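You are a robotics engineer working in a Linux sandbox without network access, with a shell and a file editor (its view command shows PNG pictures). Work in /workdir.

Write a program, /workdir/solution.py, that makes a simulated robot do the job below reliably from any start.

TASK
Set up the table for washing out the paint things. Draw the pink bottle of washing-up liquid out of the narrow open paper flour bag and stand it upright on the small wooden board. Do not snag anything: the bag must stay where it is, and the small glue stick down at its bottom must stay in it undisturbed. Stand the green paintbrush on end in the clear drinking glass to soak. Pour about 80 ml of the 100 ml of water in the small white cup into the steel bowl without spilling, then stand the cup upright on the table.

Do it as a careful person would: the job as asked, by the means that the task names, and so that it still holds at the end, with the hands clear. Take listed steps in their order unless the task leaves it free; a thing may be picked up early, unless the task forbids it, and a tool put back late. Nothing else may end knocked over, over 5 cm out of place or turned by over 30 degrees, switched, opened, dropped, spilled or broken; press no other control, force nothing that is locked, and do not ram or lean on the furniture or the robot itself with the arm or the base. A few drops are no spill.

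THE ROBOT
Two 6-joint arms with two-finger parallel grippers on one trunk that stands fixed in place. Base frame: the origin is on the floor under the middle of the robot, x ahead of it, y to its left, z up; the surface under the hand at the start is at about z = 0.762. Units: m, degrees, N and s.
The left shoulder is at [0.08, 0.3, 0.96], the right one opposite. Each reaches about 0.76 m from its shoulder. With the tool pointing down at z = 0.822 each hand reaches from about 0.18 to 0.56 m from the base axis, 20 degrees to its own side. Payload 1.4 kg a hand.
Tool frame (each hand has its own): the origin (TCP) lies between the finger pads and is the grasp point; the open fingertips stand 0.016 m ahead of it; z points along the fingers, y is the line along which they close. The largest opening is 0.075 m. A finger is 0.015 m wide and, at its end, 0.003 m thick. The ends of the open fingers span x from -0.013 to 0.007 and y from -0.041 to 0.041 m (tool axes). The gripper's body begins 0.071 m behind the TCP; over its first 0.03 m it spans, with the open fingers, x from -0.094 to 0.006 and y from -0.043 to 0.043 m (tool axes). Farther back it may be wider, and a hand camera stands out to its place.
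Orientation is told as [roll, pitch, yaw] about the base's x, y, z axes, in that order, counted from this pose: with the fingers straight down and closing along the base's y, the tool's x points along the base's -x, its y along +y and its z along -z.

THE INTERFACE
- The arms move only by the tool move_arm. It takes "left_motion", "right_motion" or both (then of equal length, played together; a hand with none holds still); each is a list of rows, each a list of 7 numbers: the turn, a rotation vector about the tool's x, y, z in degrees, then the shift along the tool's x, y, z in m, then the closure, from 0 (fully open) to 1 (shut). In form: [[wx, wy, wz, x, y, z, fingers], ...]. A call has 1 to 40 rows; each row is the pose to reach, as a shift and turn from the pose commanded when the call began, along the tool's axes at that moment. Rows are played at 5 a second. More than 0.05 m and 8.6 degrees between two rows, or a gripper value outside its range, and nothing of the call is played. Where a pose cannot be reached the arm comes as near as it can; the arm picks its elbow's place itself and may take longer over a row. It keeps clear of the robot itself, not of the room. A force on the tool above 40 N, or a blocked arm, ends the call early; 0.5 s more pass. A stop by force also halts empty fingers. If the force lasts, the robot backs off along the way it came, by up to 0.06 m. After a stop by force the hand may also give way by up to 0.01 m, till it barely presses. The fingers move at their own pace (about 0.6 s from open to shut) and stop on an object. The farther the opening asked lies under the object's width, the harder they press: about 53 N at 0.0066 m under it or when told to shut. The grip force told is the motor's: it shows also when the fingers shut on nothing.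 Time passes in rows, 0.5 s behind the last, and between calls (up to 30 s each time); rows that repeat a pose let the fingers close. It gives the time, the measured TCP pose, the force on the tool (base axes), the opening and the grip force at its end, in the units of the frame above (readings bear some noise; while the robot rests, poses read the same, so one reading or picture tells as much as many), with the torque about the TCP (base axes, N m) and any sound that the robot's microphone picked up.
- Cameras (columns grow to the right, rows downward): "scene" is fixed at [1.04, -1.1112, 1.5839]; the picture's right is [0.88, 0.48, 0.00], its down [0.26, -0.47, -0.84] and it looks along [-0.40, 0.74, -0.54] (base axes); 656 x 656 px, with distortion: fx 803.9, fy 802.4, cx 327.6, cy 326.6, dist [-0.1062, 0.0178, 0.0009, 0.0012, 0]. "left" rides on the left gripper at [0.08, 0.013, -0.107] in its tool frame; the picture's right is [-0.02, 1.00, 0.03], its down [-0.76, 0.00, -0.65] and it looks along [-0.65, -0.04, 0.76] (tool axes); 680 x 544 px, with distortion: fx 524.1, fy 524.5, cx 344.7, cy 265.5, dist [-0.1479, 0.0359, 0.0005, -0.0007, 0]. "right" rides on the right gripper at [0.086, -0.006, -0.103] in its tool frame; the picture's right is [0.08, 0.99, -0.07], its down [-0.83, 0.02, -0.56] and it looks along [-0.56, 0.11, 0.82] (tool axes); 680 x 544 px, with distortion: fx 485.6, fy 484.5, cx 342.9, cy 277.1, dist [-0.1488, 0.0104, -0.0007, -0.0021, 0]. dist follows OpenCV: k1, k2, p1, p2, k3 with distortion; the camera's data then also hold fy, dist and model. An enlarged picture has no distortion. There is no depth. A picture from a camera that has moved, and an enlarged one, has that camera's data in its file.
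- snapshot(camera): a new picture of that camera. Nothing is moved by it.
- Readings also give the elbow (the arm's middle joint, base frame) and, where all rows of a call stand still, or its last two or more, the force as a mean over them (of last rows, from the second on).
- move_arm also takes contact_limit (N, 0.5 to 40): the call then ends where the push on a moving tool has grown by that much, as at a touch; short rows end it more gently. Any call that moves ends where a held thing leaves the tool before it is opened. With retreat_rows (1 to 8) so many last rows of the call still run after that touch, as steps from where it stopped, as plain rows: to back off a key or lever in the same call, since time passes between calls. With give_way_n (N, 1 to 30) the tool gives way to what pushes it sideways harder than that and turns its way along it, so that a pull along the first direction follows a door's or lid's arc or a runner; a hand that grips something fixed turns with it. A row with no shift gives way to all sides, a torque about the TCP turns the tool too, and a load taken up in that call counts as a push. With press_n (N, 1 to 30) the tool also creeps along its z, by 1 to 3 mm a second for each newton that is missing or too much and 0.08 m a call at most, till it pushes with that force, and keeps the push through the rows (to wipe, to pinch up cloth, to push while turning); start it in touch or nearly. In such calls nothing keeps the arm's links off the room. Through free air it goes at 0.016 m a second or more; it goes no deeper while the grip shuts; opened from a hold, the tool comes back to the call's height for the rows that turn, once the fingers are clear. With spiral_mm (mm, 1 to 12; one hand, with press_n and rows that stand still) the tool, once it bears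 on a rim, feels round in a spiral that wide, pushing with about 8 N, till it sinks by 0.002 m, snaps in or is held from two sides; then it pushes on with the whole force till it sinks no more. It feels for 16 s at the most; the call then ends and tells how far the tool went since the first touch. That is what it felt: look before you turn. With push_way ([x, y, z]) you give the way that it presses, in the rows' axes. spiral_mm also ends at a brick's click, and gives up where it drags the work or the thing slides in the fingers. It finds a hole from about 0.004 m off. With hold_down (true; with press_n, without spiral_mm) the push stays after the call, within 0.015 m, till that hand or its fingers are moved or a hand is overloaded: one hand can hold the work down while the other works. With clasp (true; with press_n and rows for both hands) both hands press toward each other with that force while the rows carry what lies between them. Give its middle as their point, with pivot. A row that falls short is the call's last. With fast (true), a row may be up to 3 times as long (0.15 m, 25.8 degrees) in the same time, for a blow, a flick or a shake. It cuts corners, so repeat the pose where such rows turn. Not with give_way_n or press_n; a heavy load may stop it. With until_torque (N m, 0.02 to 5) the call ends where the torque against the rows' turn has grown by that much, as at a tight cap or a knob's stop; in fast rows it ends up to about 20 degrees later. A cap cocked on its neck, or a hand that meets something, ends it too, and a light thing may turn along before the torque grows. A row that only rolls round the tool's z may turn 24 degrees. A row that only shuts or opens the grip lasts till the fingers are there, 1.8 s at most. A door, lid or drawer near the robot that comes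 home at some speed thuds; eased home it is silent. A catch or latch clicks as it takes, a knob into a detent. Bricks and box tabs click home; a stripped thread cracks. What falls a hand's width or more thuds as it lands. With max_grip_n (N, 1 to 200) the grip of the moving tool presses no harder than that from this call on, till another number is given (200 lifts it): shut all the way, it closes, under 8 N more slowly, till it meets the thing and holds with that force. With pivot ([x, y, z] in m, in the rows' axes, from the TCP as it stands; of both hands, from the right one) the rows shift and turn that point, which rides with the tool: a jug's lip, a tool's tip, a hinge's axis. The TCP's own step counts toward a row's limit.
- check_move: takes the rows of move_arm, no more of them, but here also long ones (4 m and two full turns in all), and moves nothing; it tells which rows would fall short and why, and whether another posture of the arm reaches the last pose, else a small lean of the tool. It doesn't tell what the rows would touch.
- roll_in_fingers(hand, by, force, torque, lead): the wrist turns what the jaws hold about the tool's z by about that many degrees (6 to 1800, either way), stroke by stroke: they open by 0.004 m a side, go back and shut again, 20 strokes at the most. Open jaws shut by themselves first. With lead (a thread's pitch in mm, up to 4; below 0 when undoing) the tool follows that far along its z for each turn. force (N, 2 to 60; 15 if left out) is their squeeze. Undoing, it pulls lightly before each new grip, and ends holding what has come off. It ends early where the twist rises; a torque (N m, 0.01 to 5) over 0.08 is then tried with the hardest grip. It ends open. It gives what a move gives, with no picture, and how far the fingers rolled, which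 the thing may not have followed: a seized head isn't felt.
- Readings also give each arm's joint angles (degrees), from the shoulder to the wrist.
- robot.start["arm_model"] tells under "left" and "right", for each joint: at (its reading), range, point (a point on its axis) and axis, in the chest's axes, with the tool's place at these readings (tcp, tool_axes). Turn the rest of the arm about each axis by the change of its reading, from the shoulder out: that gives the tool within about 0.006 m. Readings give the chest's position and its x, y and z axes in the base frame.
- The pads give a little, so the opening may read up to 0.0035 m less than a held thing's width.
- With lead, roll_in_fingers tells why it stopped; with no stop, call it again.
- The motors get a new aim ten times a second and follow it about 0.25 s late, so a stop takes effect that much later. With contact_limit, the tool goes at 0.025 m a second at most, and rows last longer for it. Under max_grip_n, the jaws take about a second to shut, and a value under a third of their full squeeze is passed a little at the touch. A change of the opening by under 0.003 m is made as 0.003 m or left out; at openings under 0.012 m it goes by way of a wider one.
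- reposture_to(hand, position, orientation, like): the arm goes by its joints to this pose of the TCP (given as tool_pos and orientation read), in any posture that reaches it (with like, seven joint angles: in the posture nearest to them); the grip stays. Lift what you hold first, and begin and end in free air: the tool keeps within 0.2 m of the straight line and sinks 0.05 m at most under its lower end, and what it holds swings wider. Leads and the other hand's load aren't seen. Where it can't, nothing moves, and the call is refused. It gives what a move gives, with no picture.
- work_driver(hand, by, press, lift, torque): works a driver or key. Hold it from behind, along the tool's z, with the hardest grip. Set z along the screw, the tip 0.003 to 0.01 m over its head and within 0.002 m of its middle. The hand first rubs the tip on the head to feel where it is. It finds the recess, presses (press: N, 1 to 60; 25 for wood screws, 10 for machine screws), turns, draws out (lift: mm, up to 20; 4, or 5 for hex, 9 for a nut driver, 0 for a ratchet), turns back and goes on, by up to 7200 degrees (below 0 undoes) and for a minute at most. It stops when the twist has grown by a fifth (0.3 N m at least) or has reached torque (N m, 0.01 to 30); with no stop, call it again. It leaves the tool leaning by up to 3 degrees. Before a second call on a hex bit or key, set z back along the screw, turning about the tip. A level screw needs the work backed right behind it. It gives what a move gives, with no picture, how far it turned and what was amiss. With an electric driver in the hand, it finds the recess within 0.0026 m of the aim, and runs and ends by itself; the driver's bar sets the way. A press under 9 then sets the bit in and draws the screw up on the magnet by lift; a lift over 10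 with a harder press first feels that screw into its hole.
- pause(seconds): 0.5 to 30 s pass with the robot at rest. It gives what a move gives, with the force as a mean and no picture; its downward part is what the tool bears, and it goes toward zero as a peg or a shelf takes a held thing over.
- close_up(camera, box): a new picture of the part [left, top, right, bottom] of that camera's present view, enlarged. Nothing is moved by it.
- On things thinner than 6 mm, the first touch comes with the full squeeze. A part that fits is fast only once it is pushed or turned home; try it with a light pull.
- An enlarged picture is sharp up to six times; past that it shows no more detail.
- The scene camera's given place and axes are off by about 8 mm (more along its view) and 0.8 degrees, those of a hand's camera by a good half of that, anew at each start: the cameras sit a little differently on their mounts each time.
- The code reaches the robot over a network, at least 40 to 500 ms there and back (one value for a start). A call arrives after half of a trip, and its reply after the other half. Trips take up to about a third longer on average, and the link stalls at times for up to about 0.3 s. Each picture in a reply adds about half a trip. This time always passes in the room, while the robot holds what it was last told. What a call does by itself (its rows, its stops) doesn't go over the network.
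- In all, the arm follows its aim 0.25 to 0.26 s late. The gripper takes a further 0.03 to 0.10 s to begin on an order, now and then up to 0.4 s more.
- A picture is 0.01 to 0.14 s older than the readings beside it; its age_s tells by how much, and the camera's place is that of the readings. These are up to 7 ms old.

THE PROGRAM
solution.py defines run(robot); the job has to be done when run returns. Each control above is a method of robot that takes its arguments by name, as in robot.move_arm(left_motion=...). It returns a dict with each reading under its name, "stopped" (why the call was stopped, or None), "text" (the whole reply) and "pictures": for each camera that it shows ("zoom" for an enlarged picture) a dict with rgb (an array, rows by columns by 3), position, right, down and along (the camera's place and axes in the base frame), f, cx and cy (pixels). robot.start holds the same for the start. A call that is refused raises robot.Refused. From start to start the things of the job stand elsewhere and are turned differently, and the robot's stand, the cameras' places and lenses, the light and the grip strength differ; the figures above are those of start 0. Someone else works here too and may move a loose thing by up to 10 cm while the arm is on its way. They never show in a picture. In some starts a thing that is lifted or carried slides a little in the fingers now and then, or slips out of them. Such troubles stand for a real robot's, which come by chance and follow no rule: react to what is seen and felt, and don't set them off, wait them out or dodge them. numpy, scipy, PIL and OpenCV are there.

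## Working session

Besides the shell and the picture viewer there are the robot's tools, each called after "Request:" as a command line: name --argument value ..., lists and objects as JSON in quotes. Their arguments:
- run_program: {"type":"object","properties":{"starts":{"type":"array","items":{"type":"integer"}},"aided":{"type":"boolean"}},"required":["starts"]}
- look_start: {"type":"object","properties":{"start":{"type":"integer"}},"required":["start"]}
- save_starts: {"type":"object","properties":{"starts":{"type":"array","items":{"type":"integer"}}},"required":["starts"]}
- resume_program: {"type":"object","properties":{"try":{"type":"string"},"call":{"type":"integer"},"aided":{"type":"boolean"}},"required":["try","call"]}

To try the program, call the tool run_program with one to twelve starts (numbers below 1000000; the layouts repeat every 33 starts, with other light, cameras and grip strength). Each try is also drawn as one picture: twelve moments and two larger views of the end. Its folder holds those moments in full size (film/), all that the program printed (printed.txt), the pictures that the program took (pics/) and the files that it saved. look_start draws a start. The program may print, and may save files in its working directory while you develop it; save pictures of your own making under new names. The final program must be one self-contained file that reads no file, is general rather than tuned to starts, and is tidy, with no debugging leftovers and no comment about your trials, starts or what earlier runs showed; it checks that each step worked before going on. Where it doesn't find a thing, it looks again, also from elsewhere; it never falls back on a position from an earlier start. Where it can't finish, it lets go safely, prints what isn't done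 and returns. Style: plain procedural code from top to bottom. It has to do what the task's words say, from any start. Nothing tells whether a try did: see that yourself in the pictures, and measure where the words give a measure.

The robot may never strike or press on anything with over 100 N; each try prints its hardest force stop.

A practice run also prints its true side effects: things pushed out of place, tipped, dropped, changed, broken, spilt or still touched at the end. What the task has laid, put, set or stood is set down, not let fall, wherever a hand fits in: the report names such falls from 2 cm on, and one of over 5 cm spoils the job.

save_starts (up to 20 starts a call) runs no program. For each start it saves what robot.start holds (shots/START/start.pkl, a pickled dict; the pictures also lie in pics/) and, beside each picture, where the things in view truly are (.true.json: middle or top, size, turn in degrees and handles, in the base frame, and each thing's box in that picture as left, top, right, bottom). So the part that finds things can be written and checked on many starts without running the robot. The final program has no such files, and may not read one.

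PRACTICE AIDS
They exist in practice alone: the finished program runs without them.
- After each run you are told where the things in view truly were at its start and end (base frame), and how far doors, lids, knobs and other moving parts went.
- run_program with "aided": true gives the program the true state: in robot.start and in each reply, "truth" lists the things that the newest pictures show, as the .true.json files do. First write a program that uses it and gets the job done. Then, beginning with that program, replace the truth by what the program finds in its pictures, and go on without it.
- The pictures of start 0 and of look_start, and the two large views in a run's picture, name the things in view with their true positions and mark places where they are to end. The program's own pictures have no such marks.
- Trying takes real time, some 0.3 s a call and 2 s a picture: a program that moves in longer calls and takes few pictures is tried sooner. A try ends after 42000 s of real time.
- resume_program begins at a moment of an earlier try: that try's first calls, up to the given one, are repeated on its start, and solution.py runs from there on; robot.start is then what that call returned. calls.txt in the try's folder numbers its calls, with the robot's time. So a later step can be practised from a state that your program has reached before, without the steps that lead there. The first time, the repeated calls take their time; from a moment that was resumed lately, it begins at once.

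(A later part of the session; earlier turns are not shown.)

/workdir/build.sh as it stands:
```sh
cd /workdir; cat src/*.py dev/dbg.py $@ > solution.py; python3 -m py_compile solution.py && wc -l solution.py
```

```bash
cd /workdir && bash build.sh && ls && wc -l src/*.py dev/*.py && cat src/a_geom.py src/b_vision.py
```

```text
1856 solution.py
__pycache__
build.sh
dev
lg
mont.py
old
pics
pv.py
runs
shots
solution.py
src
start0
tab.py
v
   167 src/a_geom.py
   278 src/b_vision.py
   185 src/c_know.py
   143 src/d_room.py
   143 src/e_look.py
   144 src/f_move.py
   109 src/g_find.py
   239 src/h_plan.py
   208 src/i_steps.py
   186 src/j_job.py
     8 dev/base.py
    34 dev/cal1.py
    23 dev/cal2.py
    73 dev/cal3.py
    54 dev/dbg.py
     8 dev/ed.py
    14 dev/exp1.py
    42 dev/exp2.py
    38 dev/exp3.py
    85 dev/kin0.py
    31 dev/metric.py
    35 dev/ov.py
    16 dev/pourtest.py
    42 dev/pre.py
    32 dev/shapefit.py
    21 dev/t1.py
     8 dev/t10.py
     9 dev/t11.py
    19 dev/t12.py
    10 dev/t2.py
    38 dev/t3.py
    15 dev/t4.py
    31 dev/t5.py
    15 dev/t6.py
     9 dev/t7.py
    17 dev/t8.py
    13 dev/t9.py
  2542 total
"""Set up the table for washing paint things: bottle onto the board, brush into the glass, water into the bowl."""
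import cv2
import numpy as np
from scipy.spatial.transform import Rotation

# Lengths are in metres and angles in radians. A pose is a 4 x 4 matrix; most helpers also take stacks of them.
DEG = np.pi / 180
UP = np.array([0.0, 0.0, 1.0])


# ---------------------------------------------------------------- poses

def turn(axis, angle):
    """Rotation about the x (0), y (1) or z (2) axis."""
    angle = np.asarray(angle, float)
    i, j = (axis + 1) % 3, (axis + 2) % 3
    rot = np.zeros(angle.shape + (3, 3))
    rot[..., axis, axis] = 1
    rot[..., i, i] = rot[..., j, j] = np.cos(angle)
    rot[..., j, i] = np.sin(angle)
    rot[..., i, j] = -np.sin(angle)
    return rot


def from_vector(vector):
    vector = np.array(vector, float)
    return Rotation.from_rotvec(vector.reshape(-1, 3)).as_matrix().reshape(vector.shape + (3,))


def to_vector(rot):
    return Rotation.from_matrix(rot.reshape(-1, 3, 3)).as_rotvec().reshape(rot.shape[:-1])


def pose(rot=np.eye(3), at=(0, 0, 0)):
    at = np.asarray(at, float)
    out = np.zeros(np.broadcast_shapes(rot.shape[:-2], at.shape[:-1]) + (4, 4))
    out[..., :3, :3], out[..., :3, 3], out[..., 3, 3] = rot, at, 1
    return out


def inverse(frame):
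    rot = np.swapaxes(frame[..., :3, :3], -1, -2)
    return pose(rot, -(rot @ frame[..., :3, 3:])[..., 0])


def carried(frame, points):
    """Points given in a frame, in the axes that the frame is given in."""
    return np.asarray(points) @ np.swapaxes(frame[..., :3, :3], -1, -2) + frame[..., None, :3, 3]


def shifted(frame, by):
    return pose(frame[..., :3, :3], frame[..., :3, 3] + by)


def nudged(frame, change):
    """The frame shifted by change[:3] and turned about its own origin by change[3:]."""
    return pose(from_vector(change[..., 3:]) @ frame[..., :3, :3], frame[..., :3, 3] + change[..., :3])


def difference(a, b):
    """The change that nudges frame a onto frame b."""
    rot = b[..., :3, :3] @ np.swapaxes(a[..., :3, :3], -1, -2)
    return np.concatenate([b[..., :3, 3] - a[..., :3, 3], to_vector(rot)], -1)


def xyz(x, y, z):
    return np.stack(np.broadcast_arrays(x, y, z), -1).astype(float)


def length(vector):
    return np.sqrt(np.einsum("...i,...i->...", vector, vector))


def unit(vector):
    return vector / (length(vector)[..., None] + 1e-12)


def heading(vector):
    return np.arctan2(vector[..., 1], vector[..., 0])


# ---------------------------------------------------------------- the arms

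UPPER_ARM, FOREARM, ELBOW_CRANK, WRIST, SHOULDER_OUT = 0.264, 0.2522, 13.76 * DEG, 0.0739, 0.02
WRIST_TO_TCP = np.array([0.044, 0.0, 0.1664])
SHOULDER_LEAN = -0.89 * DEG
JOINT_LOW = np.array([-148, -88, 17, -88, 2, -118]) * DEG
JOINT_HIGH = np.array([173, 118, 175, 88, 178, 118]) * DEG
WIDEST_GAP = 0.075

# The motors' stiffness (N m a radian) and friction, and how the joints give and rattle beyond what the motors read.
STIFFNESS = np.array([80.0, 80, 80, 10, 10, 10])
FRICTION = np.array([0.25, 0.7, 0.6, 0.3, 0.25, 0.35]) * DEG
GIVE = np.array([0, 0.05, 0.02, 0.33, 0.29, 0.3]) * DEG
PLAY = np.array([0.11, 0.11, 0.11, 0.13, 0.17, 0.0]) * DEG
OWN_WEIGHT = np.array([0, 21.0, 15.5, 12.0, 8.0, 8.0])


def arm_frames(arm, q):
    """Frames at the six joints, then the tool's, for joint angles q."""
    side = arm["side"]
    steps = [(turn(2, side * q[..., 0]), [0, 0, 0]),
             (turn(1, q[..., 1]), [SHOULDER_OUT, 0, 0]),
             (turn(1, q[..., 2] - ELBOW_CRANK), [0, 0, UPPER_ARM]),
             (turn(1, q[..., 3] + ELBOW_CRANK), [0, 0, FOREARM]),
             (turn(0, side * (q[..., 4] - np.pi / 2)), [0, 0, WRIST]),
             (turn(2, side * q[..., 5]), [0, 0, 0]),
             (np.eye(3), WRIST_TO_TCP)]
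    frames = [arm["base"]]
    for step in steps:
        frames.append(frames[-1] @ pose(*step))
    return frames[1:]


def tool_at(arm, q):
    return arm_frames(arm, q)[-1]


def joints_for(arm, tool):
    """Joint angles that give a tool pose, limits aside. Where the arm is too short, it is stretched toward the pose."""
    side, tool = arm["side"], inverse(arm["base"]) @ tool
    wrist = tool[..., :3, 3] - tool[..., :3, :3] @ WRIST_TO_TCP
    swing = heading(wrist)
    rot = turn(2, -swing) @ tool[..., :3, :3]
    pitch = (np.arctan2(rot[..., 0, 2], rot[..., 2, 2]) + 1) % (2 * np.pi) - 1
    out = length(wrist[..., :2]) - SHOULDER_OUT - WRIST * np.sin(pitch)
    up = wrist[..., 2] - WRIST * np.cos(pitch)
    cosine = (out ** 2 + up ** 2 - UPPER_ARM ** 2 - FOREARM ** 2) / (2 * UPPER_ARM * FOREARM)
    bend = np.arccos(np.clip(cosine, -1, 0.99))
    lean = np.arctan2(out, up) - np.arctan2(FOREARM * np.sin(bend), UPPER_ARM + FOREARM * np.cos(bend))
    elbow = bend + ELBOW_CRANK
    return np.stack([side * swing, lean, elbow, pitch - lean - elbow,
                     np.pi / 2 - side * np.arcsin(np.clip(rot[..., 1, 2], -1, 1)),
                     side * np.arctan2(rot[..., 1, 0], rot[..., 1, 1])], -1)


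def joint_room(arm, q):
    """The least angle left to any joint limit; negative where the posture can't be had."""
    low, high = JOINT_LOW + np.maximum(arm["offsets"], 0), JOINT_HIGH + np.minimum(arm["offsets"], 0)
    return np.minimum(q - low, high - q).min(-1)


def room_at(arm, tools):
    """The joint room at tool poses, less a degree for each millimetre that the arm is too short."""
    q = joints_for(arm, tools)
    return joint_room(arm, q) - 1000 * DEG * length((tool_at(arm, q) - tools)[..., :3, 3])


def levers(arm, q, point):
    """Torque on each joint from one newton of weight hanging at a point of the tool."""
    frames = arm_frames(arm, q)
    at = carried(frames[-1], [point])[..., 0, :]
    signs = [arm["side"], 1, 1, 1, arm["side"], arm["side"]]
    return np.stack([-sign * np.cross(frame[..., :3, axis], at - frame[..., :3, 3])[..., 2]
                     for frame, axis, sign in zip(frames, [2, 1, 1, 1, 0, 2], signs)], -1)


def bending(arm, q, way, weight):
    """By how much the joints lie beyond their motors, under the arm's weight and a load."""
    torque = OWN_WEIGHT * levers(arm, q, [-0.033, 0, -0.095]) + np.asarray(weight)[..., None] * levers(arm, q, arm["hook"])
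    rattle = np.where(np.arange(6) == 0, -way, np.tanh(torque / 0.1))
    return GIVE * torque + PLAY * rattle


def pointing(azimuth, pitch):
    """Tool axes with the fingers pitched below the horizontal, closing level, and the hand camera underneath."""
    return turn(2, azimuth) @ turn(1, np.pi / 2 + pitch)

# ---------------------------------------------------------------- the things' shapes

# A thing's frame lies in the middle of its foot with z up; the brush's lies in its middle with x toward the bristles.
CUP_HEIGHT, CUP_TOP, CUP_FOOT, CUP_WALL, CUP_FLOOR = 0.060, 0.0338, 0.0305, 0.0033, 0.005
BOWL_HEIGHT, BOWL_TOP = 0.092, 0.1095
GLASS_HEIGHT, GLASS_TOP, GLASS_FLOOR = 0.096, 0.0377, 0.009
BOTTLE_HEIGHT, COLLAR_HEIGHT, COLLAR_RADIUS = 0.225, 0.203, 0.015
BOARD_HALF = np.array([0.055, 0.09, 0.006])
BAG_HALF, BAG_FLOOR = np.array([0.0605, 0.0405, 0.094]), 0.003
BRUSH_HALF, BRUSH_RADIUS = 0.101, 0.0065

# Colour axes along which a thing stands out from what is behind it; ANY takes every kind of edge.
ANY = np.zeros(3)
LIGHT = unit(np.array([1.0, 1.0, 1.0]))
GREEN = unit(np.array([-1.0, 1.6, -0.6]))
PINK = unit(np.array([0.7, -1.2, 0.5]))
WOOD = unit(np.array([1.0, 0.1, -1.0]))


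def arc(radius, z, middle=0.0, half=np.pi):
    angle = middle + np.linspace(-half, half, 49)
    return xyz(radius * np.cos(angle), radius * np.sin(angle), z)


def grazing(eye, radius, z, slope):
    """How far round from the eye's side a cone's wall turns out of sight."""
    return np.arccos(np.clip((radius + slope * (eye[2] - z)) / (length(eye[:2]) + 1e-9), -1, 1))


def flanks(eye, low, high):
    """The two outline edges of a cone's wall between two (radius, z) rings."""
    half = grazing(eye, *low, (high[0] - low[0]) / (high[1] - low[1]))
    radius, z = np.array([low, high]).T
    angles = [heading(eye) - half, heading(eye) + half] if 0.1 < half < 3.0 else []
    return [xyz(radius * np.cos(a), radius * np.sin(a), z) for a in angles]


def cup_edges(eye):
    front, half = heading(eye), grazing(eye, CUP_FOOT, 0, (CUP_TOP - CUP_FOOT) / CUP_HEIGHT)
    middle, top = UP * CUP_HEIGHT / 2, UP * CUP_HEIGHT
    edges = [(line, middle, ANY) for line in flanks(eye, (CUP_FOOT, 0), (CUP_TOP, CUP_HEIGHT))]
    near, far = (front, half), (front + np.pi, np.pi - half)
    edges.append((arc(CUP_FOOT, 0, *(near if eye[2] > 0 else far)), middle, ANY))
    edges.append((arc(CUP_TOP, CUP_HEIGHT, *(far if eye[2] > CUP_HEIGHT else near)), middle, ANY))
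    if eye[2] - CUP_HEIGHT > 0.1 * length(eye):
        edges.append((arc(CUP_TOP - CUP_WALL, CUP_HEIGHT), top, -LIGHT))
    return edges


def bowl_edges(eye):
    return [(arc(BOWL_TOP, BOWL_HEIGHT - 0.001), UP * BOWL_HEIGHT, ANY)]


def glass_edges(eye):
    front, half = heading(eye), grazing(eye, 0.0285, 0, 0.055)
    lines = flanks(eye, (0.0353, 0.055), (GLASS_TOP, 0.094)) + flanks(eye, (0.0293, 0.005), (0.0315, 0.043))
    lines += [arc(0.0363, GLASS_HEIGHT), arc(0.0285, 0.042), arc(0.0281, 0.001, front, half),
              arc(0.027, GLASS_FLOOR, front, half)]
    return [(line, UP * 0.05, ANY) for line in lines]


def bottle_edges(eye):
    front, half = heading(eye), grazing(eye, COLLAR_RADIUS, 0, 0)
    cap = flanks(eye, (COLLAR_RADIUS, 0.196), (COLLAR_RADIUS, 0.208)) + flanks(eye, (0.0097, 0.215), (0.009, 0.222))
    edges = [(line, UP * 0.21, ANY) for line in cap + [arc(0.0083, 0.2237, front + np.pi, np.pi - half)]]
    edges.append((arc(COLLAR_RADIUS, 0.195, front, 0.8 * half), UP * 0.21, -PINK))
    neck = [flanks(eye, (0.0175, 0.175), (0.014, 0.188))]
    return edges + [(line, UP * 0.18, PINK) for lines in neck for line in lines]


def rounded(half_x, half_y, corner):
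    """A rectangle with round corners, as a closed line and its outward directions."""
    angle = np.concatenate([np.linspace(k, k + 1, 6) for k in range(4)] + [[0.0]]) * np.pi / 2
    signs = np.repeat([[1, 1, 0], [-1, 1, 0], [-1, -1, 0], [1, -1, 0], [1, 1, 0]], [6, 6, 6, 6, 1], axis=0)
    outward = xyz(np.cos(angle), np.sin(angle), 0)
    return signs * xyz(half_x - corner, half_y - corner, 0) + corner * outward, outward


def board_edges(eye):
    line, outward = rounded(BOARD_HALF[0], BOARD_HALF[1], 0.0155)
    line[:, 2] = np.where(((eye - line) * outward).sum(1) > 0, 0.0015, 0.0105)
    return [(line, UP * 0.006, WOOD)]


def bag_edges(eye):
    ring, outward = rounded(0.058, 0.037, 0.012)
    bearing = heading((ring - eye) @ turn(2, heading(-eye)))
    facing = ((eye - ring) * outward).sum(1) > 0
    lines = [ring[k] + xyz(0, 0, [0.025, 0.165]) for k in (bearing.argmin(), bearing.argmax()) if facing.any()]
    lines += [ring[k:k + 2] + 0.005 * UP for k in np.flatnonzero(facing[:-1] & facing[1:])]
    return [(line, UP * 0.1, ANY) for line in lines + [ring + 0.1815 * UP]]


def brush_edges(eye):
    side = unit(np.cross([1.0, 0, 0], eye))
    toward = np.cross(side, [1.0, 0, 0])
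    across = np.linspace(-0.9, 0.9, 7)[:, None]
    near = BRUSH_RADIUS * (np.sin(across) * side + np.cos(across) * toward)
    edges = [(xyz([-0.097, 0.046], 0, 0) + s * BRUSH_RADIUS * side, 0 * UP, GREEN) for s in (-1, 1)]
    ends = [((near if eye[0] > -BRUSH_HALF else -near) + [-0.1, 0, 0], 0 * UP, GREEN),
            (near + [0.049, 0, 0], 0 * UP, GREEN)]
    return edges + 3 * ends


def finger_edges(eye):
    """The outline of the wide open fingers, in the tool's frame."""
    outer = np.array([[0.006, 0.0396, 0.0145], [0.007, 0.0439, -0.0135], [0.007, 0.0554, -0.041]])
    inner = np.array([[0.005, 0.0375, 0.0161], [-0.0087, 0.0375, 0.0155], [-0.0422, 0.0379, -0.032]])
    return [(line * [1, s, 1], xyz(0.007, s * 0.0375, -0.02), ANY) for line in (outer, inner) for s in (-1, 1)]


# For each thing: its edges as seen from an eye, and the middle and radius of a ball that holds them.
SHAPES = {"cup": (cup_edges, [0, 0, 0.03], 0.045), "bowl": (bowl_edges, [0, 0, 0.09], 0.11),
          "glass": (glass_edges, [0, 0, 0.05], 0.06), "bottle": (bottle_edges, [0, 0, 0.195], 0.035),
          "board": (board_edges, [0, 0, 0.006], 0.105), "brush": (brush_edges, [-0.02, 0, 0], 0.085),
          "bag": (bag_edges, [0, 0, 0.1], 0.115), "fingers": (finger_edges, [0, 0, -0.01], 0.06)}


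def edge_points(name, eye):
    """Evenly spaced points on a thing's edges, each with its tangent, a point on the inner side and its colour axis."""
    make, _, radius = SHAPES[name]
    parts = []
    for line, inside, colour in make(eye):
        run = np.r_[0, np.cumsum(length(np.diff(line, axis=0)))]
        count = int(round(run[-1] / (radius / 16)))
        at = (np.arange(count) + 0.5) / max(count, 1) * run[-1]
        k = np.searchsorted(run, at)
        tangent = unit(line[k] - line[k - 1])
        parts.append(np.broadcast_arrays(line[k] + tangent * (at - run[k])[:, None], tangent, inside, colour))
    return np.concatenate(parts, 1)


# ---------------------------------------------------------------- measuring in pictures

def told_camera(picture):
    u, _, vt = np.linalg.svd(np.array([picture["right"], picture["down"], picture["along"]]).T)
    return pose(u @ vt, picture["position"])


def pixels(picture, points):
    """Where points in the camera's own axes show in a picture; far outside it for those beside or behind the lens."""
    depth = np.maximum(points[..., 2], 1e-4)
    x, y = points[..., 0] / depth, points[..., 1] / depth
    k1, k2, p1, p2, k3 = picture.get("dist", np.zeros(5))
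    r = np.minimum(x * x + y * y, 1.5)
    gain = 1 + r * (k1 + r * (k2 + r * k3))
    skew = 2 * np.clip(p2 * x + p1 * y, -0.01, 0.01)
    return np.stack([picture["f"] * (x * (gain + skew) + p2 * r) + picture["cx"],
                     picture.get("fy", picture["f"]) * (y * (gain + skew) + p1 * r) + picture["cy"]], -1)


def in_picture(picture, points, margin=3):
    at = pixels(picture, points)
    return ((at > margin) & (at < np.array(picture["rgb"].shape[1::-1]) - 1 - margin)).all(-1)


def sample(image, at):
    """The image's values at an array of (column, row) places."""
    count = at.size // 2
    rows = np.zeros((count // 256 + 1, 256, 2), np.float32)
    rows.reshape(-1, 2)[:count] = np.clip(at, -1e4, 1e4).reshape(-1, 2)
    out = cv2.remap(image, rows, None, cv2.INTER_LINEAR, borderMode=cv2.BORDER_REPLICATE)
    return out.reshape((-1,) + image.shape[2:])[:count].reshape(at.shape[:-1] + image.shape[2:])


def straight_view(picture, middle, radius, slack):
    """The part of a picture around a point as an ideal camera aimed at that point would show it."""
    along = unit(middle)
    right = unit(np.cross([0, 1.0, 0], along))
    axes = np.array([right, np.cross(along, right), along]).T
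    focal = min(110 * length(middle) / radius, 1.2 * picture["f"])
    half = int(focal * np.tan(min(1.15 * (radius + slack) / length(middle), 0.95))) + 12
    grid = (np.arange(2 * half + 1) - half) / focal
    rgb = cv2.GaussianBlur(picture["rgb"].astype(np.float32), (0, 0), max(0.4 * picture["f"] / focal, 0.3))
    image = sample(rgb, pixels(picture, xyz(grid[None], grid[:, None], 1) @ axes.T))
    return {"rgb": image, "f": focal, "cx": half, "cy": half, "axes": axes}


def slopes(image, blur):
    """The image's colour gradients along columns and rows, scaled to the height of a step."""
    smooth = cv2.GaussianBlur(image, (0, 0), blur)
    return [cv2.Sobel(smooth, cv2.CV_32F, *order, scale=0.31 * np.hypot(blur, 1.0)) for order in ((1, 0), (0, 1))]


def edge_strength(gradients, at, normal, colour, contrast):
    """0 to 1: how clearly an edge with this outward normal and colour shows at each place."""
    gx, gy = (sample(g, at) for g in gradients)
    across = gx * normal[..., :1] + gy * normal[..., 1:]
    along = gx * normal[..., 1:] - gy * normal[..., :1]
    coloured = colour.any(-1)
    step = np.where(coloured, np.maximum(-(across * colour).sum(-1), 0), length(across))
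    skew = np.where(coloured, abs((along * colour).sum(-1)), length(along))
    step = np.maximum(step - 1.5 * skew, 0)
    return step / (step + contrast)


def outline_in(view, frame, model):
    """Pixel places and outward normals of a thing's edge points."""
    points, tangents, insides, _ = model
    at, ahead, inside = (pixels(view, carried(frame, p)) for p in (points, points + 1e-3 * tangents, insides))
    normal = unit(ahead - at)[..., ::-1] * [1, -1]
    return at, normal * np.where(((at - inside) * normal).sum(-1) < 0, -1, 1)[..., None]


def best_shift(view, frame, model, middle, slack, contrast):
    """Slide a thing's outline over the view, at several distances, and give the pose where it fits best."""
    centre = carried(frame, [middle])[0]
    span = slack * view["f"] / centre[2]
    step = np.clip(span / 22, 1.5, 4.0)
    gradients = slopes(view["rgb"], 0.6 * step)
    grid = np.arange(-int(span / step), int(span / step) + 1) * step
    shifts = np.stack(np.meshgrid(grid, grid), -1).reshape(-1, 2)
    shifts = shifts[length(shifts) <= span + 1e-6].astype(np.float32)
    depths = int(min(0.6 * slack, 0.02) / centre[2] / 0.03)
    best = (-1.0, frame)
    for nearer in np.arange(-depths, depths + 1) * 0.03:
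        trial = shifted(frame, -nearer * centre)
        at, normal = (a.astype(np.float32) for a in outline_in(view, trial, model))
        score = edge_strength(gradients, at + shifts[:, None], normal, model[3].astype(np.float32), contrast).mean(1)
        if score.max() > best[0]:
            best = (score.max(), shifted(trial, np.r_[shifts[score.argmax()], 0] * centre[2] * (1 - nearer) / view["f"]))
    return best[1]


def measure(picture, name, guess, slack, unhidden, tilt=3 * DEG):
    """Fit a thing's edges near a guessed pose in the camera's axes.

    Gives the pose, the information matrix of a nudge to it, and the share of edge points that were found
    (less if those that run one way are missing); None if too little of the thing is in sight.
    """
    _, middle, radius = SHAPES[name]
    contrast = 5.0 if name == "glass" else 15.0

    def in_sight(frame):
        model = edge_points(name, inverse(frame)[:3, 3])
        points = carried(frame, model[0])
        keep = in_picture(picture, points) & unhidden(points)
        return model[:, keep] if keep.mean() > 0.4 else None

    model = in_sight(guess)
    if model is None:
        return None
    view = straight_view(picture, carried(guess, [middle])[0], radius, slack)
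    aim = pose(view["axes"])
    first = frame = best_shift(view, inverse(aim) @ guess, model, middle, slack, contrast)
    gradients = slopes(view["rgb"], 0.8)
    offsets = np.arange(-10, 10.1, 0.5)
    prior = np.diag(np.repeat([0.01 + 0.02 * length(guess[:3, 3]), tilt], 3) ** -2.0)
    to_middle = pose(at=middle)
    for width in (4.0, 3.0, 2.5, 2.0, 1.5, 1.2, 1.0, 1.0):
        if width in (4.0, 2.0):
            model = in_sight(aim @ frame)
            if model is None:
                return None
        at, normal = outline_in(view, frame, model)
        strength = edge_strength(gradients, at[:, None] + offsets[:, None] * normal[:, None],
                                 normal[:, None], model[3][:, None], contrast)
        before, here, after = strength[:, :-2], strength[:, 1:-1], strength[:, 2:]
        peak_at = offsets[1:-1] + 0.25 * np.clip((after - before) / (2 * here - before - after + 1e-6), -1, 1)
        pull = ((here > before) & (here >= after)) * here ** 2 * np.exp(-0.5 * (peak_at / width) ** 2)
        miss = (pull * peak_at).sum(1) / (pull.sum(1) + 1e-9)
        weight = pull.sum(1) / (pull.sum(1) + 0.1)
        trials = nudged(frame @ to_middle, 1e-5 * np.eye(6)) @ inverse(to_middle)
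        slope = ((pixels(view, carried(trials, model[0])) - at) * normal).sum(-1).T / 1e-5
        information = slope.T @ (weight[:, None] * slope) / (2.5 * width) ** 2
        drift = difference(first @ to_middle, frame @ to_middle)
        change = np.linalg.solve(information + prior, slope.T @ (weight * miss) / (2.5 * width) ** 2 - prior @ drift)
        frame = nudged(frame @ to_middle, change) @ inverse(to_middle)
    both = np.kron(np.eye(2), view["axes"])
    spare = 3 * np.eye(2)
    by_direction = np.linalg.solve(normal.T @ normal + spare, normal.T @ (weight[:, None] * normal) + spare / 2)
    found = min(weight.mean(), 0.25 + np.linalg.eigvals(by_direction).real.min())
    return {"pose": aim @ frame, "information": both @ information @ both.T, "found": found,
            "mean": weight.mean(),  #DBG
            "dbg": (view, at, weight), "dbg2": (model, frame, normal, miss, slope),  #DBG
            }
```

```bash
cd /workdir && cat src/c_know.py src/d_room.py
```

```text
# ---------------------------------------------------------------- what is known

# All that isn't known exactly (the cameras' seats, the joints' offsets, the table's height, the things' sizes and
# poses) is one vector of unknowns, w["x"]. Each sighting of a thing adds equations; all are solved together.
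THINGS = ("bag", "bowl", "board", "bottle", "cup", "brush", "glass")
ABOUT_TABLE_HEIGHT = 0.762
STANDING = np.array([0.05, 0.05, 0.0003, 0.002, 0.002, 0.5])
GOOD_FIT = 0.55


def add_unknowns(w, spreads):
    """Add unknowns that are expected to be zero, give or take these spreads, and return their places in the vector."""
    first = len(w["x"])
    w["x"], w["spread"] = np.r_[w["x"], np.zeros(len(spreads))], np.r_[w["spread"], spreads]
    return np.arange(first, len(w["x"]))


def new_world(robot):
    w = {"robot": robot, "dice": np.random.default_rng(1), "x": np.zeros(0), "spread": np.zeros(0), "sightings": [],
         "things": {}, "finished": [], "arms": {}, "headroom": 0.0,
         "lenses": {name: dict(picture, camera=name) for name, picture in robot.start["pictures"].items()}}
    w["table_slot"] = add_unknowns(w, [0.008])
    w["scene_slot"] = add_unknowns(w, [0.009] * 3 + [0.7 * DEG] * 3)
    w["size_slots"] = {name: add_unknowns(w, [0.012]) for name in SHAPES}
    for name, side in (("left", -1.0), ("right", 1.0)):
        w["arms"][name] = {
            "name": name, "side": side, "shoulder": np.array([0.06, -0.3 * side, 0.96]),
            "closure": 0.0, "weight": 0.0, "hook": np.zeros(3), "way": np.zeros(6), "drag": np.array([-FRICTION, FRICTION]),
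            "goal": np.zeros(6), "offsets": np.zeros(6),
            "joint_slot": add_unknowns(w, np.array([0.5, 0.3, 0.3, 1.8, 1.8, 2.5]) * DEG),
            "base_slot": add_unknowns(w, [0.005, 0.004, 0.003]),
            "camera_slot": add_unknowns(w, [0.0045] * 3 + [0.35 * DEG] * 3)}
    take_readings(w, robot.start)
    for name, arm in w["arms"].items():
        arm["seat"] = inverse(arm["told"]) @ told_camera(w["lenses"][name])
        fit = measure(w["lenses"][name], "fingers", inverse(arm["seat"]), 0.014, lambda points: True, tilt=0.5 * DEG)
        if fit and fit["found"] > 0.4:
            add_sighting(w, w["lenses"][name], "fingers", fit)
        arm["order"], arm["goal"], arm["came_from"] = arm["read"], arm["q"], None
    return w


def take_readings(w, reply):
    for name, arm in w["arms"].items():
        rot = Rotation.from_euler("xyz", reply[name + "_orientation"], degrees=True).as_matrix() @ turn(1, np.pi)
        arm["told"] = pose(rot, reply[name + "_tool_pos"])
        arm["read"] = np.delete(reply[name + "_joint angles"], 2) * DEG
        arm["gap"] = reply[name + "_finger_gap"]
    refresh_arms(w)


def refresh_arms(w):
    """Work out the arms' true postures from their readings."""
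    for arm in w["arms"].values():
        arm["base"] = pose(turn(1, SHOULDER_LEAN), arm["shoulder"] + w["x"][arm["base_slot"]])
        arm["goal"] = arm["goal"] + w["x"][arm["joint_slot"]] - arm["offsets"]
        arm["offsets"] = w["x"][arm["joint_slot"]]
        arm["q"] = arm["read"] + arm["offsets"] + bending(arm, arm["read"], arm["way"], arm["weight"])


def table_height(w):
    return ABOUT_TABLE_HEIGHT + w["x"][w["table_slot"][0]]


def other_arm(w, arm):
    return w["arms"]["left" if arm["name"] == "right" else "right"]


def tool_pose(w, arm, x):
    change = x - w["x"]
    return shifted(tool_at(arm, arm["q"] + change[..., arm["joint_slot"]]), change[..., arm["base_slot"]])


def camera_seat(w, arm):
    return nudged(arm["seat"], w["x"][arm["camera_slot"]])


def camera_pose(w, picture, x):
    """Where the camera truly was for a picture that has just been taken."""
    if picture["camera"] == "scene":
        return nudged(told_camera(picture), x[..., w["scene_slot"]])
    arm = w["arms"][picture["camera"]]
    return tool_pose(w, arm, x) @ nudged(inverse(arm["told"]) @ told_camera(picture), x[..., arm["camera_slot"]])


def thing_pose(w, name, x=None):
    x, thing = w["x"] if x is None else x, w["things"][name]
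    if thing["holder"]:
        return tool_pose(w, w["arms"][thing["holder"]], x) @ nudged(np.eye(4), x[..., thing["slot"]]) @ thing["pose"]
    return shifted(nudged(thing["pose"], x[..., thing["slot"]]), (ABOUT_TABLE_HEIGHT + x[..., w["table_slot"]]) * UP)


def resting_height(w, name, at):
    """How far over the table a thing's frame lies when it rests at this place."""
    floor = 0.0
    for under, half, height in (("bag", BAG_HALF, BAG_FLOOR), ("board", BOARD_HALF, 2 * BOARD_HALF[2])):
        if name == "bottle" and under in w["things"]:
            floor = np.where((abs(carried(inverse(thing_pose(w, under)), at)) < half)[..., :2].all(-1), height, floor)
    return floor + (BRUSH_RADIUS if name == "brush" else 0.0) + 0 * at[..., 2]


def note_standing(w, name, frame, spreads=STANDING):
    """From now on the thing rests about here."""
    at = xyz(frame[0, 3], frame[1, 3], resting_height(w, name, frame[None, :3, 3])[0])
    w["things"][name] = {"pose": pose(turn(2, heading(frame[:3, 0])), at), "slot": add_unknowns(w, spreads), "holder": None}


def note_leaning(w, name, frame):
    """From now on the thing rests about at this pose, on something else than the table."""
    slot = add_unknowns(w, [0.005] * 3 + [4 * DEG] * 3)
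    w["things"][name] = {"pose": shifted(frame, -table_height(w) * UP), "slot": slot, "holder": None}


def note_held(w, arm, name, held, spreads):
    """From now on the thing rides with the tool, about at this pose in its frame."""
    w["things"][name] = {"pose": held, "slot": add_unknowns(w, spreads), "holder": arm["name"]}


def load_of(w, arm):
    """The name of what a hand holds and its pose in the tool's frame; None for an empty hand."""
    for name, thing in w["things"].items():
        if thing["holder"] == arm["name"]:
            return name, nudged(np.eye(4), w["x"][thing["slot"]]) @ thing["pose"]
    return None


def solve(w):
    """Find the unknowns that fit all sightings best; those that disagree with the rest count little."""
    for _ in range(3):
        matrix, pull = np.diag(w["spread"] ** -2.0), np.zeros(len(w["x"]))
        for seen in w["sightings"]:
            matrix[np.ix_(seen["slots"], seen["slots"])] += seen["trust"] * seen["rows"].T @ seen["rows"]
            pull[seen["slots"]] += seen["trust"] * seen["rows"].T @ seen["values"]
        w["x"], w["certainty"] = np.linalg.solve(matrix, pull), matrix
        w["misfit"] = ((w["x"] / w["spread"]) ** 2).sum()
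        for seen in w["sightings"]:
            misfit = ((seen["rows"] @ w["x"][seen["slots"]] - seen["values"]) ** 2).sum()
            seen["trust"] = 1 / (1 + misfit / 12)
            w["misfit"] += 12 * np.log1p(misfit / 12)
    refresh_arms(w)


def expected_view(w, picture, name, x):
    """The pose that a thing's middle should be measured at in a picture's axes. One that is larger seems nearer."""
    frame = tool_pose(w, w["arms"][picture["camera"]], x) if name == "fingers" else thing_pose(w, name, x)
    view = inverse(camera_pose(w, picture, x)) @ frame @ pose(at=SHAPES[name][1])
    return shifted(view, -view[..., :3, 3] * x[..., w["size_slots"][name]])


def view_and_slopes(w, picture, name):
    """The expected view, and how it changes with each unknown."""
    view = expected_view(w, picture, name, w["x"])
    return view, difference(view, expected_view(w, picture, name, w["x"] + 1e-5 * np.eye(len(w["x"])))).T / 1e-5


def doubt(w, picture, name):
    """How far from its expected place a thing may well show in a picture."""
    solve(w)
    rows = view_and_slopes(w, picture, name)[1][:3]
    return np.sqrt(np.linalg.eigvalsh(rows @ np.linalg.solve(w["certainty"], rows.T))[-1])


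def add_sighting(w, picture, name, fit):
    """Take a measured pose into what is known, unless it doesn't go with the rest."""
    measured = fit["pose"] @ pose(at=SHAPES[name][1])
    blur = {"bag": 0.003, "bowl": 0.001}.get(name, 0.0005) + (picture["camera"] != "scene") * 0.0015 * length(measured[:3, 3])
    noise = np.linalg.inv(4 * fit["information"] + 1e-3 * np.eye(6)) + np.diag(np.repeat([blur, DEG], 3) ** 2)
    whiten = np.linalg.inv(np.linalg.cholesky((noise + noise.T) / 2))
    solve(w)
    earlier, misfit = w["sightings"], w["misfit"]
    for _ in range(2):
        expected, rows = view_and_slopes(w, picture, name)
        rows = whiten @ rows
        slots = np.flatnonzero(abs(rows).max(0) > 1e-3)
        values = whiten @ difference(expected, measured) + rows @ w["x"]
        w["sightings"] = earlier + [{"slots": slots, "rows": rows[:, slots], "values": values, "trust": 1.0}]
        solve(w)
    fit["misfit"] = w["misfit"] - misfit  #DBG
    if w["misfit"] < misfit + 16:
        return True
    w["sightings"] = earlier
    solve(w)
    return False


# ---------------------------------------------------------------- what may be run into, and what hides things

PLATFORM = (pose(at=[0.04, 0, 0.845]), np.array([0.118, 0.452, 0.028]))
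MAST = (pose(at=[-0.03, 0, 0.87]), 0.035, 1.0)
BOWL_WALL = np.array([[0.0, 0.0], [0.05, 0.0], [0.09, 0.04], [BOWL_TOP, BOWL_HEIGHT]])

# Balls (x, y, z, radius) that cover the upper arm, the forearm and the wrist, by the number of the link's frame.
LINK_BALLS = {
    1: [[0, 0, 0.09, 0.036], [0, 0, 0.15, 0.036], [0, 0, 0.21, 0.036]],
    2: [[-0.02, 0, 0.01, 0.06], [-0.04, 0, 0.07, 0.04], [-0.03, 0, 0.12, 0.036], [-0.015, 0, 0.18, 0.036]],
    3: [[0, -0.015, 0, 0.04], [0, 0.015, 0, 0.04], [-0.04, 0, 0.035, 0.034], [-0.07, 0, 0.074, 0.04]]}


def hand_balls(w, arm, gap):
    """Balls that cover the gripper and its camera, in the tool's frame."""
    finger = [[0.005, 0.001, 0.014, 0.002], [-0.009, 0.001, 0.014, 0.002], [0.004, 0.002, 0.0, 0.003],
              [0.003, 0.003, -0.014, 0.004], [-0.024, 0.003, -0.012, 0.004], [0.001, 0.006, -0.03, 0.007],
              [-0.036, 0.006, -0.034, 0.007], [-0.001, 0.009, -0.046, 0.01], [-0.001, 0.009, -0.063, 0.011],
              [-0.03, 0.008, -0.058, 0.013], [-0.058, 0.008, -0.058, 0.012], [-0.086, 0.007, -0.063, 0.01]]
    balls = [[x, s * (gap / 2 + y), z, r] for x, y, z, r in finger for s in (-1, 1)]
    balls += [[x, y, -0.074, 0.014] for x in (-0.005, -0.044, -0.082) for y in (-0.032, 0, 0.032)]
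    balls += [[-0.044, 0, z, 0.034] for z in (-0.105, -0.135, -0.165)] + [[-0.08, 0, -0.098, 0.02]]
    camera = carried(camera_seat(w, arm), [[0, 0, -0.016]])[0]
    balls += [[*(camera + t * ([-0.015, 0, -0.13] - camera)), 0.009] for t in (0.3, 0.55, 0.8)]
    return np.array(balls + [[*camera, 0.019]])


def thing_balls(name):
    """Balls that cover a thing which is carried, in its own frame."""
    if name == "brush":
        return np.array([[x, 0, 0, 0.008] for x in np.linspace(-0.094, 0.094, 11)])
    if name == "bottle":
        return np.array([[x, 0, z, 0.027] for x in (-0.014, 0.014) for z in (0.025, 0.06, 0.1, 0.14)])
    return np.array([[(r - 0.003) * np.cos(a), (r - 0.003) * np.sin(a), z, 0.004] for a in np.arange(10) * np.pi / 5
                     for r, z in ((CUP_FOOT, 0.003), (0.032, CUP_HEIGHT / 2), (CUP_TOP, CUP_HEIGHT - 0.003))])


def arm_balls(w, arm, q, load=None, gap=None):
    """Middles and radii of the balls that cover an arm and its load, for one posture or a stack of them."""
    frames = arm_frames(arm, q)
    parts = [(frames[k], np.array(balls)) for k, balls in LINK_BALLS.items()]
    parts.append((frames[-1], hand_balls(w, arm, gap or arm["gap"])))
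    if load:
        parts.append((frames[-1] @ load[1], thing_balls(load[0])))
    return (np.concatenate([carried(frame, balls[:, :3]) for frame, balls in parts], -2),
            np.concatenate([balls[:, 3] for _, balls in parts]))


def line_distance(points, a, b):
    along = np.clip(((points - a) * (b - a)).sum(-1) / ((b - a) ** 2).sum(-1), 0, 1)
    return length(points - a - along[..., None] * (b - a))


def box_distance(points, frame, half):
    over = abs((points - frame[:3, 3]) @ frame[:3, :3]) - half
    return length(np.maximum(over, 0)) + np.minimum(over.max(-1), 0)


def drum_distance(points, frame, radius, height):
    local = (points - frame[:3, 3]) @ frame[:3, :3]
    out, up = length(local[..., :2]) - radius, abs(local[..., 2] - height / 2) - height / 2
    return np.hypot(np.maximum(out, 0), np.maximum(up, 0)) + np.minimum(np.maximum(out, up), 0)


def thing_distance(points, name, frame):
    if name == "bowl":
        local = points - frame[:3, 3]
        flat = np.stack([length(local[..., :2]), local[..., 2]], -1)
        return np.min([line_distance(flat, a, b) for a, b in zip(BOWL_WALL, BOWL_WALL[1:])], 0)
    if name == "bottle":
        return np.minimum(drum_distance(points, frame, 0.038, 0.16), drum_distance(points, frame, 0.016, BOTTLE_HEIGHT))
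    if name in ("cup", "glass"):
        return drum_distance(points, frame, *((CUP_TOP, CUP_HEIGHT) if name == "cup" else (GLASS_TOP, GLASS_HEIGHT)))
    if name == "brush":
        return box_distance(points, frame, [BRUSH_HALF, 0.008, 0.008])
    half, corner = (BOARD_HALF, 0.0) if name == "board" else (BAG_HALF, 0.01)
    return box_distance(points, shifted(frame, UP * half[2]), half - corner) - corner


def elbow_room(w, places, name):
    """How far places on the table are from all the other things, seen from above."""
    gaps = [box_distance(xyz(places[:, 0], places[:, 1], PLATFORM[0][2, 3]), *PLATFORM)]
    for other, thing in w["things"].items():
        if other != name and not thing["holder"]:
            frame = thing_pose(w, other)
            level = xyz(places[:, 0], places[:, 1], frame[2, 3] + 0.005)
            gaps.append(length(level - frame[:3, 3]) - BOWL_TOP if other == "bowl" else thing_distance(level, other, frame))
    return np.min(gaps, 0)


def room_distance(w, points, skip=()):
    """Distance from points to the nearest thing on the table or fixed part of the robot."""
    gaps = [box_distance(points, *PLATFORM), drum_distance(points, *MAST)]
    gaps += [thing_distance(points, name, thing_pose(w, name)) for name, thing in w["things"].items()
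             if name not in skip and not thing["holder"]]
    return np.min(gaps, 0)


def clearance(w, arm, q, skip=(), load=None, gap=None):
    """Free room around an arm and its load (name, pose in the tool). The table's level is well known, so it counts less."""
    points, radii = arm_balls(w, arm, q, load, gap)
    height = points[..., 2] - table_height(w) - w["headroom"]
    free = np.minimum(room_distance(w, points, skip), height + 0.014 + 3 * np.minimum(height - radii, 0))
    other = other_arm(w, arm)
    frames = arm_frames(other, other["q"])
    corners = [frame[:3, 3] for frame in frames[1:5] + [frames[-1], frames[-1] @ other["seat"]]]
    for a, b in zip(corners, corners[1:]):
        free = np.minimum(free, line_distance(points, a, b) - 0.09)
    elbow = arm_frames(arm, q)[2][..., None, :3, 3]
    own = line_distance(points, arm["shoulder"] - 0.05 * UP, elbow) - 0.055
    free = np.where(np.arange(len(radii)) < len(LINK_BALLS[1] + LINK_BALLS[2]), free, np.minimum(free, own))
    return (free - radii).min(-1)


def gripper_distance(points, gap):
    """How far, at least, points in the tool's frame are from its wedge-shaped fingers and its body."""
    x, y, z = np.moveaxis(points, -1, 0)
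    back, out = 0.016 - z, abs(y) - gap / 2
    finger = np.max([-back, -0.82 * (x + 0.009) - 0.57 * back, -out, out - 0.003 - 0.26 * back], 0)
    body = np.maximum(0.076 - back, abs(y) - 0.05)
    return np.maximum(np.minimum(finger, body), abs(x + 0.045) - 0.052)


def behind_gripper(eye, points, gap):
    """Whether the gripper hides points from the hand's own camera; all in the tool's frame."""
    reach = np.minimum(np.linspace(0.04, 0.18, 22), length(points - eye)[..., None])
    return gripper_distance(eye + unit(points - eye)[..., None, :] * reach[..., None], gap).min(-1) < 0.003


def in_the_open(w, camera, eye, points, name):
    """Whether nothing known, the camera's own arm aside, stands between an eye and points of the named thing."""
    reach = np.minimum(0.022 * 1.13 ** np.arange(30), length(eye - points)[..., None])
    rays = points[..., None, :] + unit(eye - points)[..., None, :] * reach[..., None]
    slim = [name, "glass", "brush", "board"] + ["bottle"] * (name == "bag")
    free = room_distance(w, rays, slim).min(-1) > (0.0 if name == "bottle" else 0.004)
    for arm in w["arms"].values():
        if arm["name"] != camera:
            load = load_of(w, arm)
            middles, radii = arm_balls(w, arm, arm["q"], load if load and load[0] not in slim else None)
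            free &= (line_distance(middles, points[..., None, :], eye[..., None, :]) > radii).all(-1)
    return free
```

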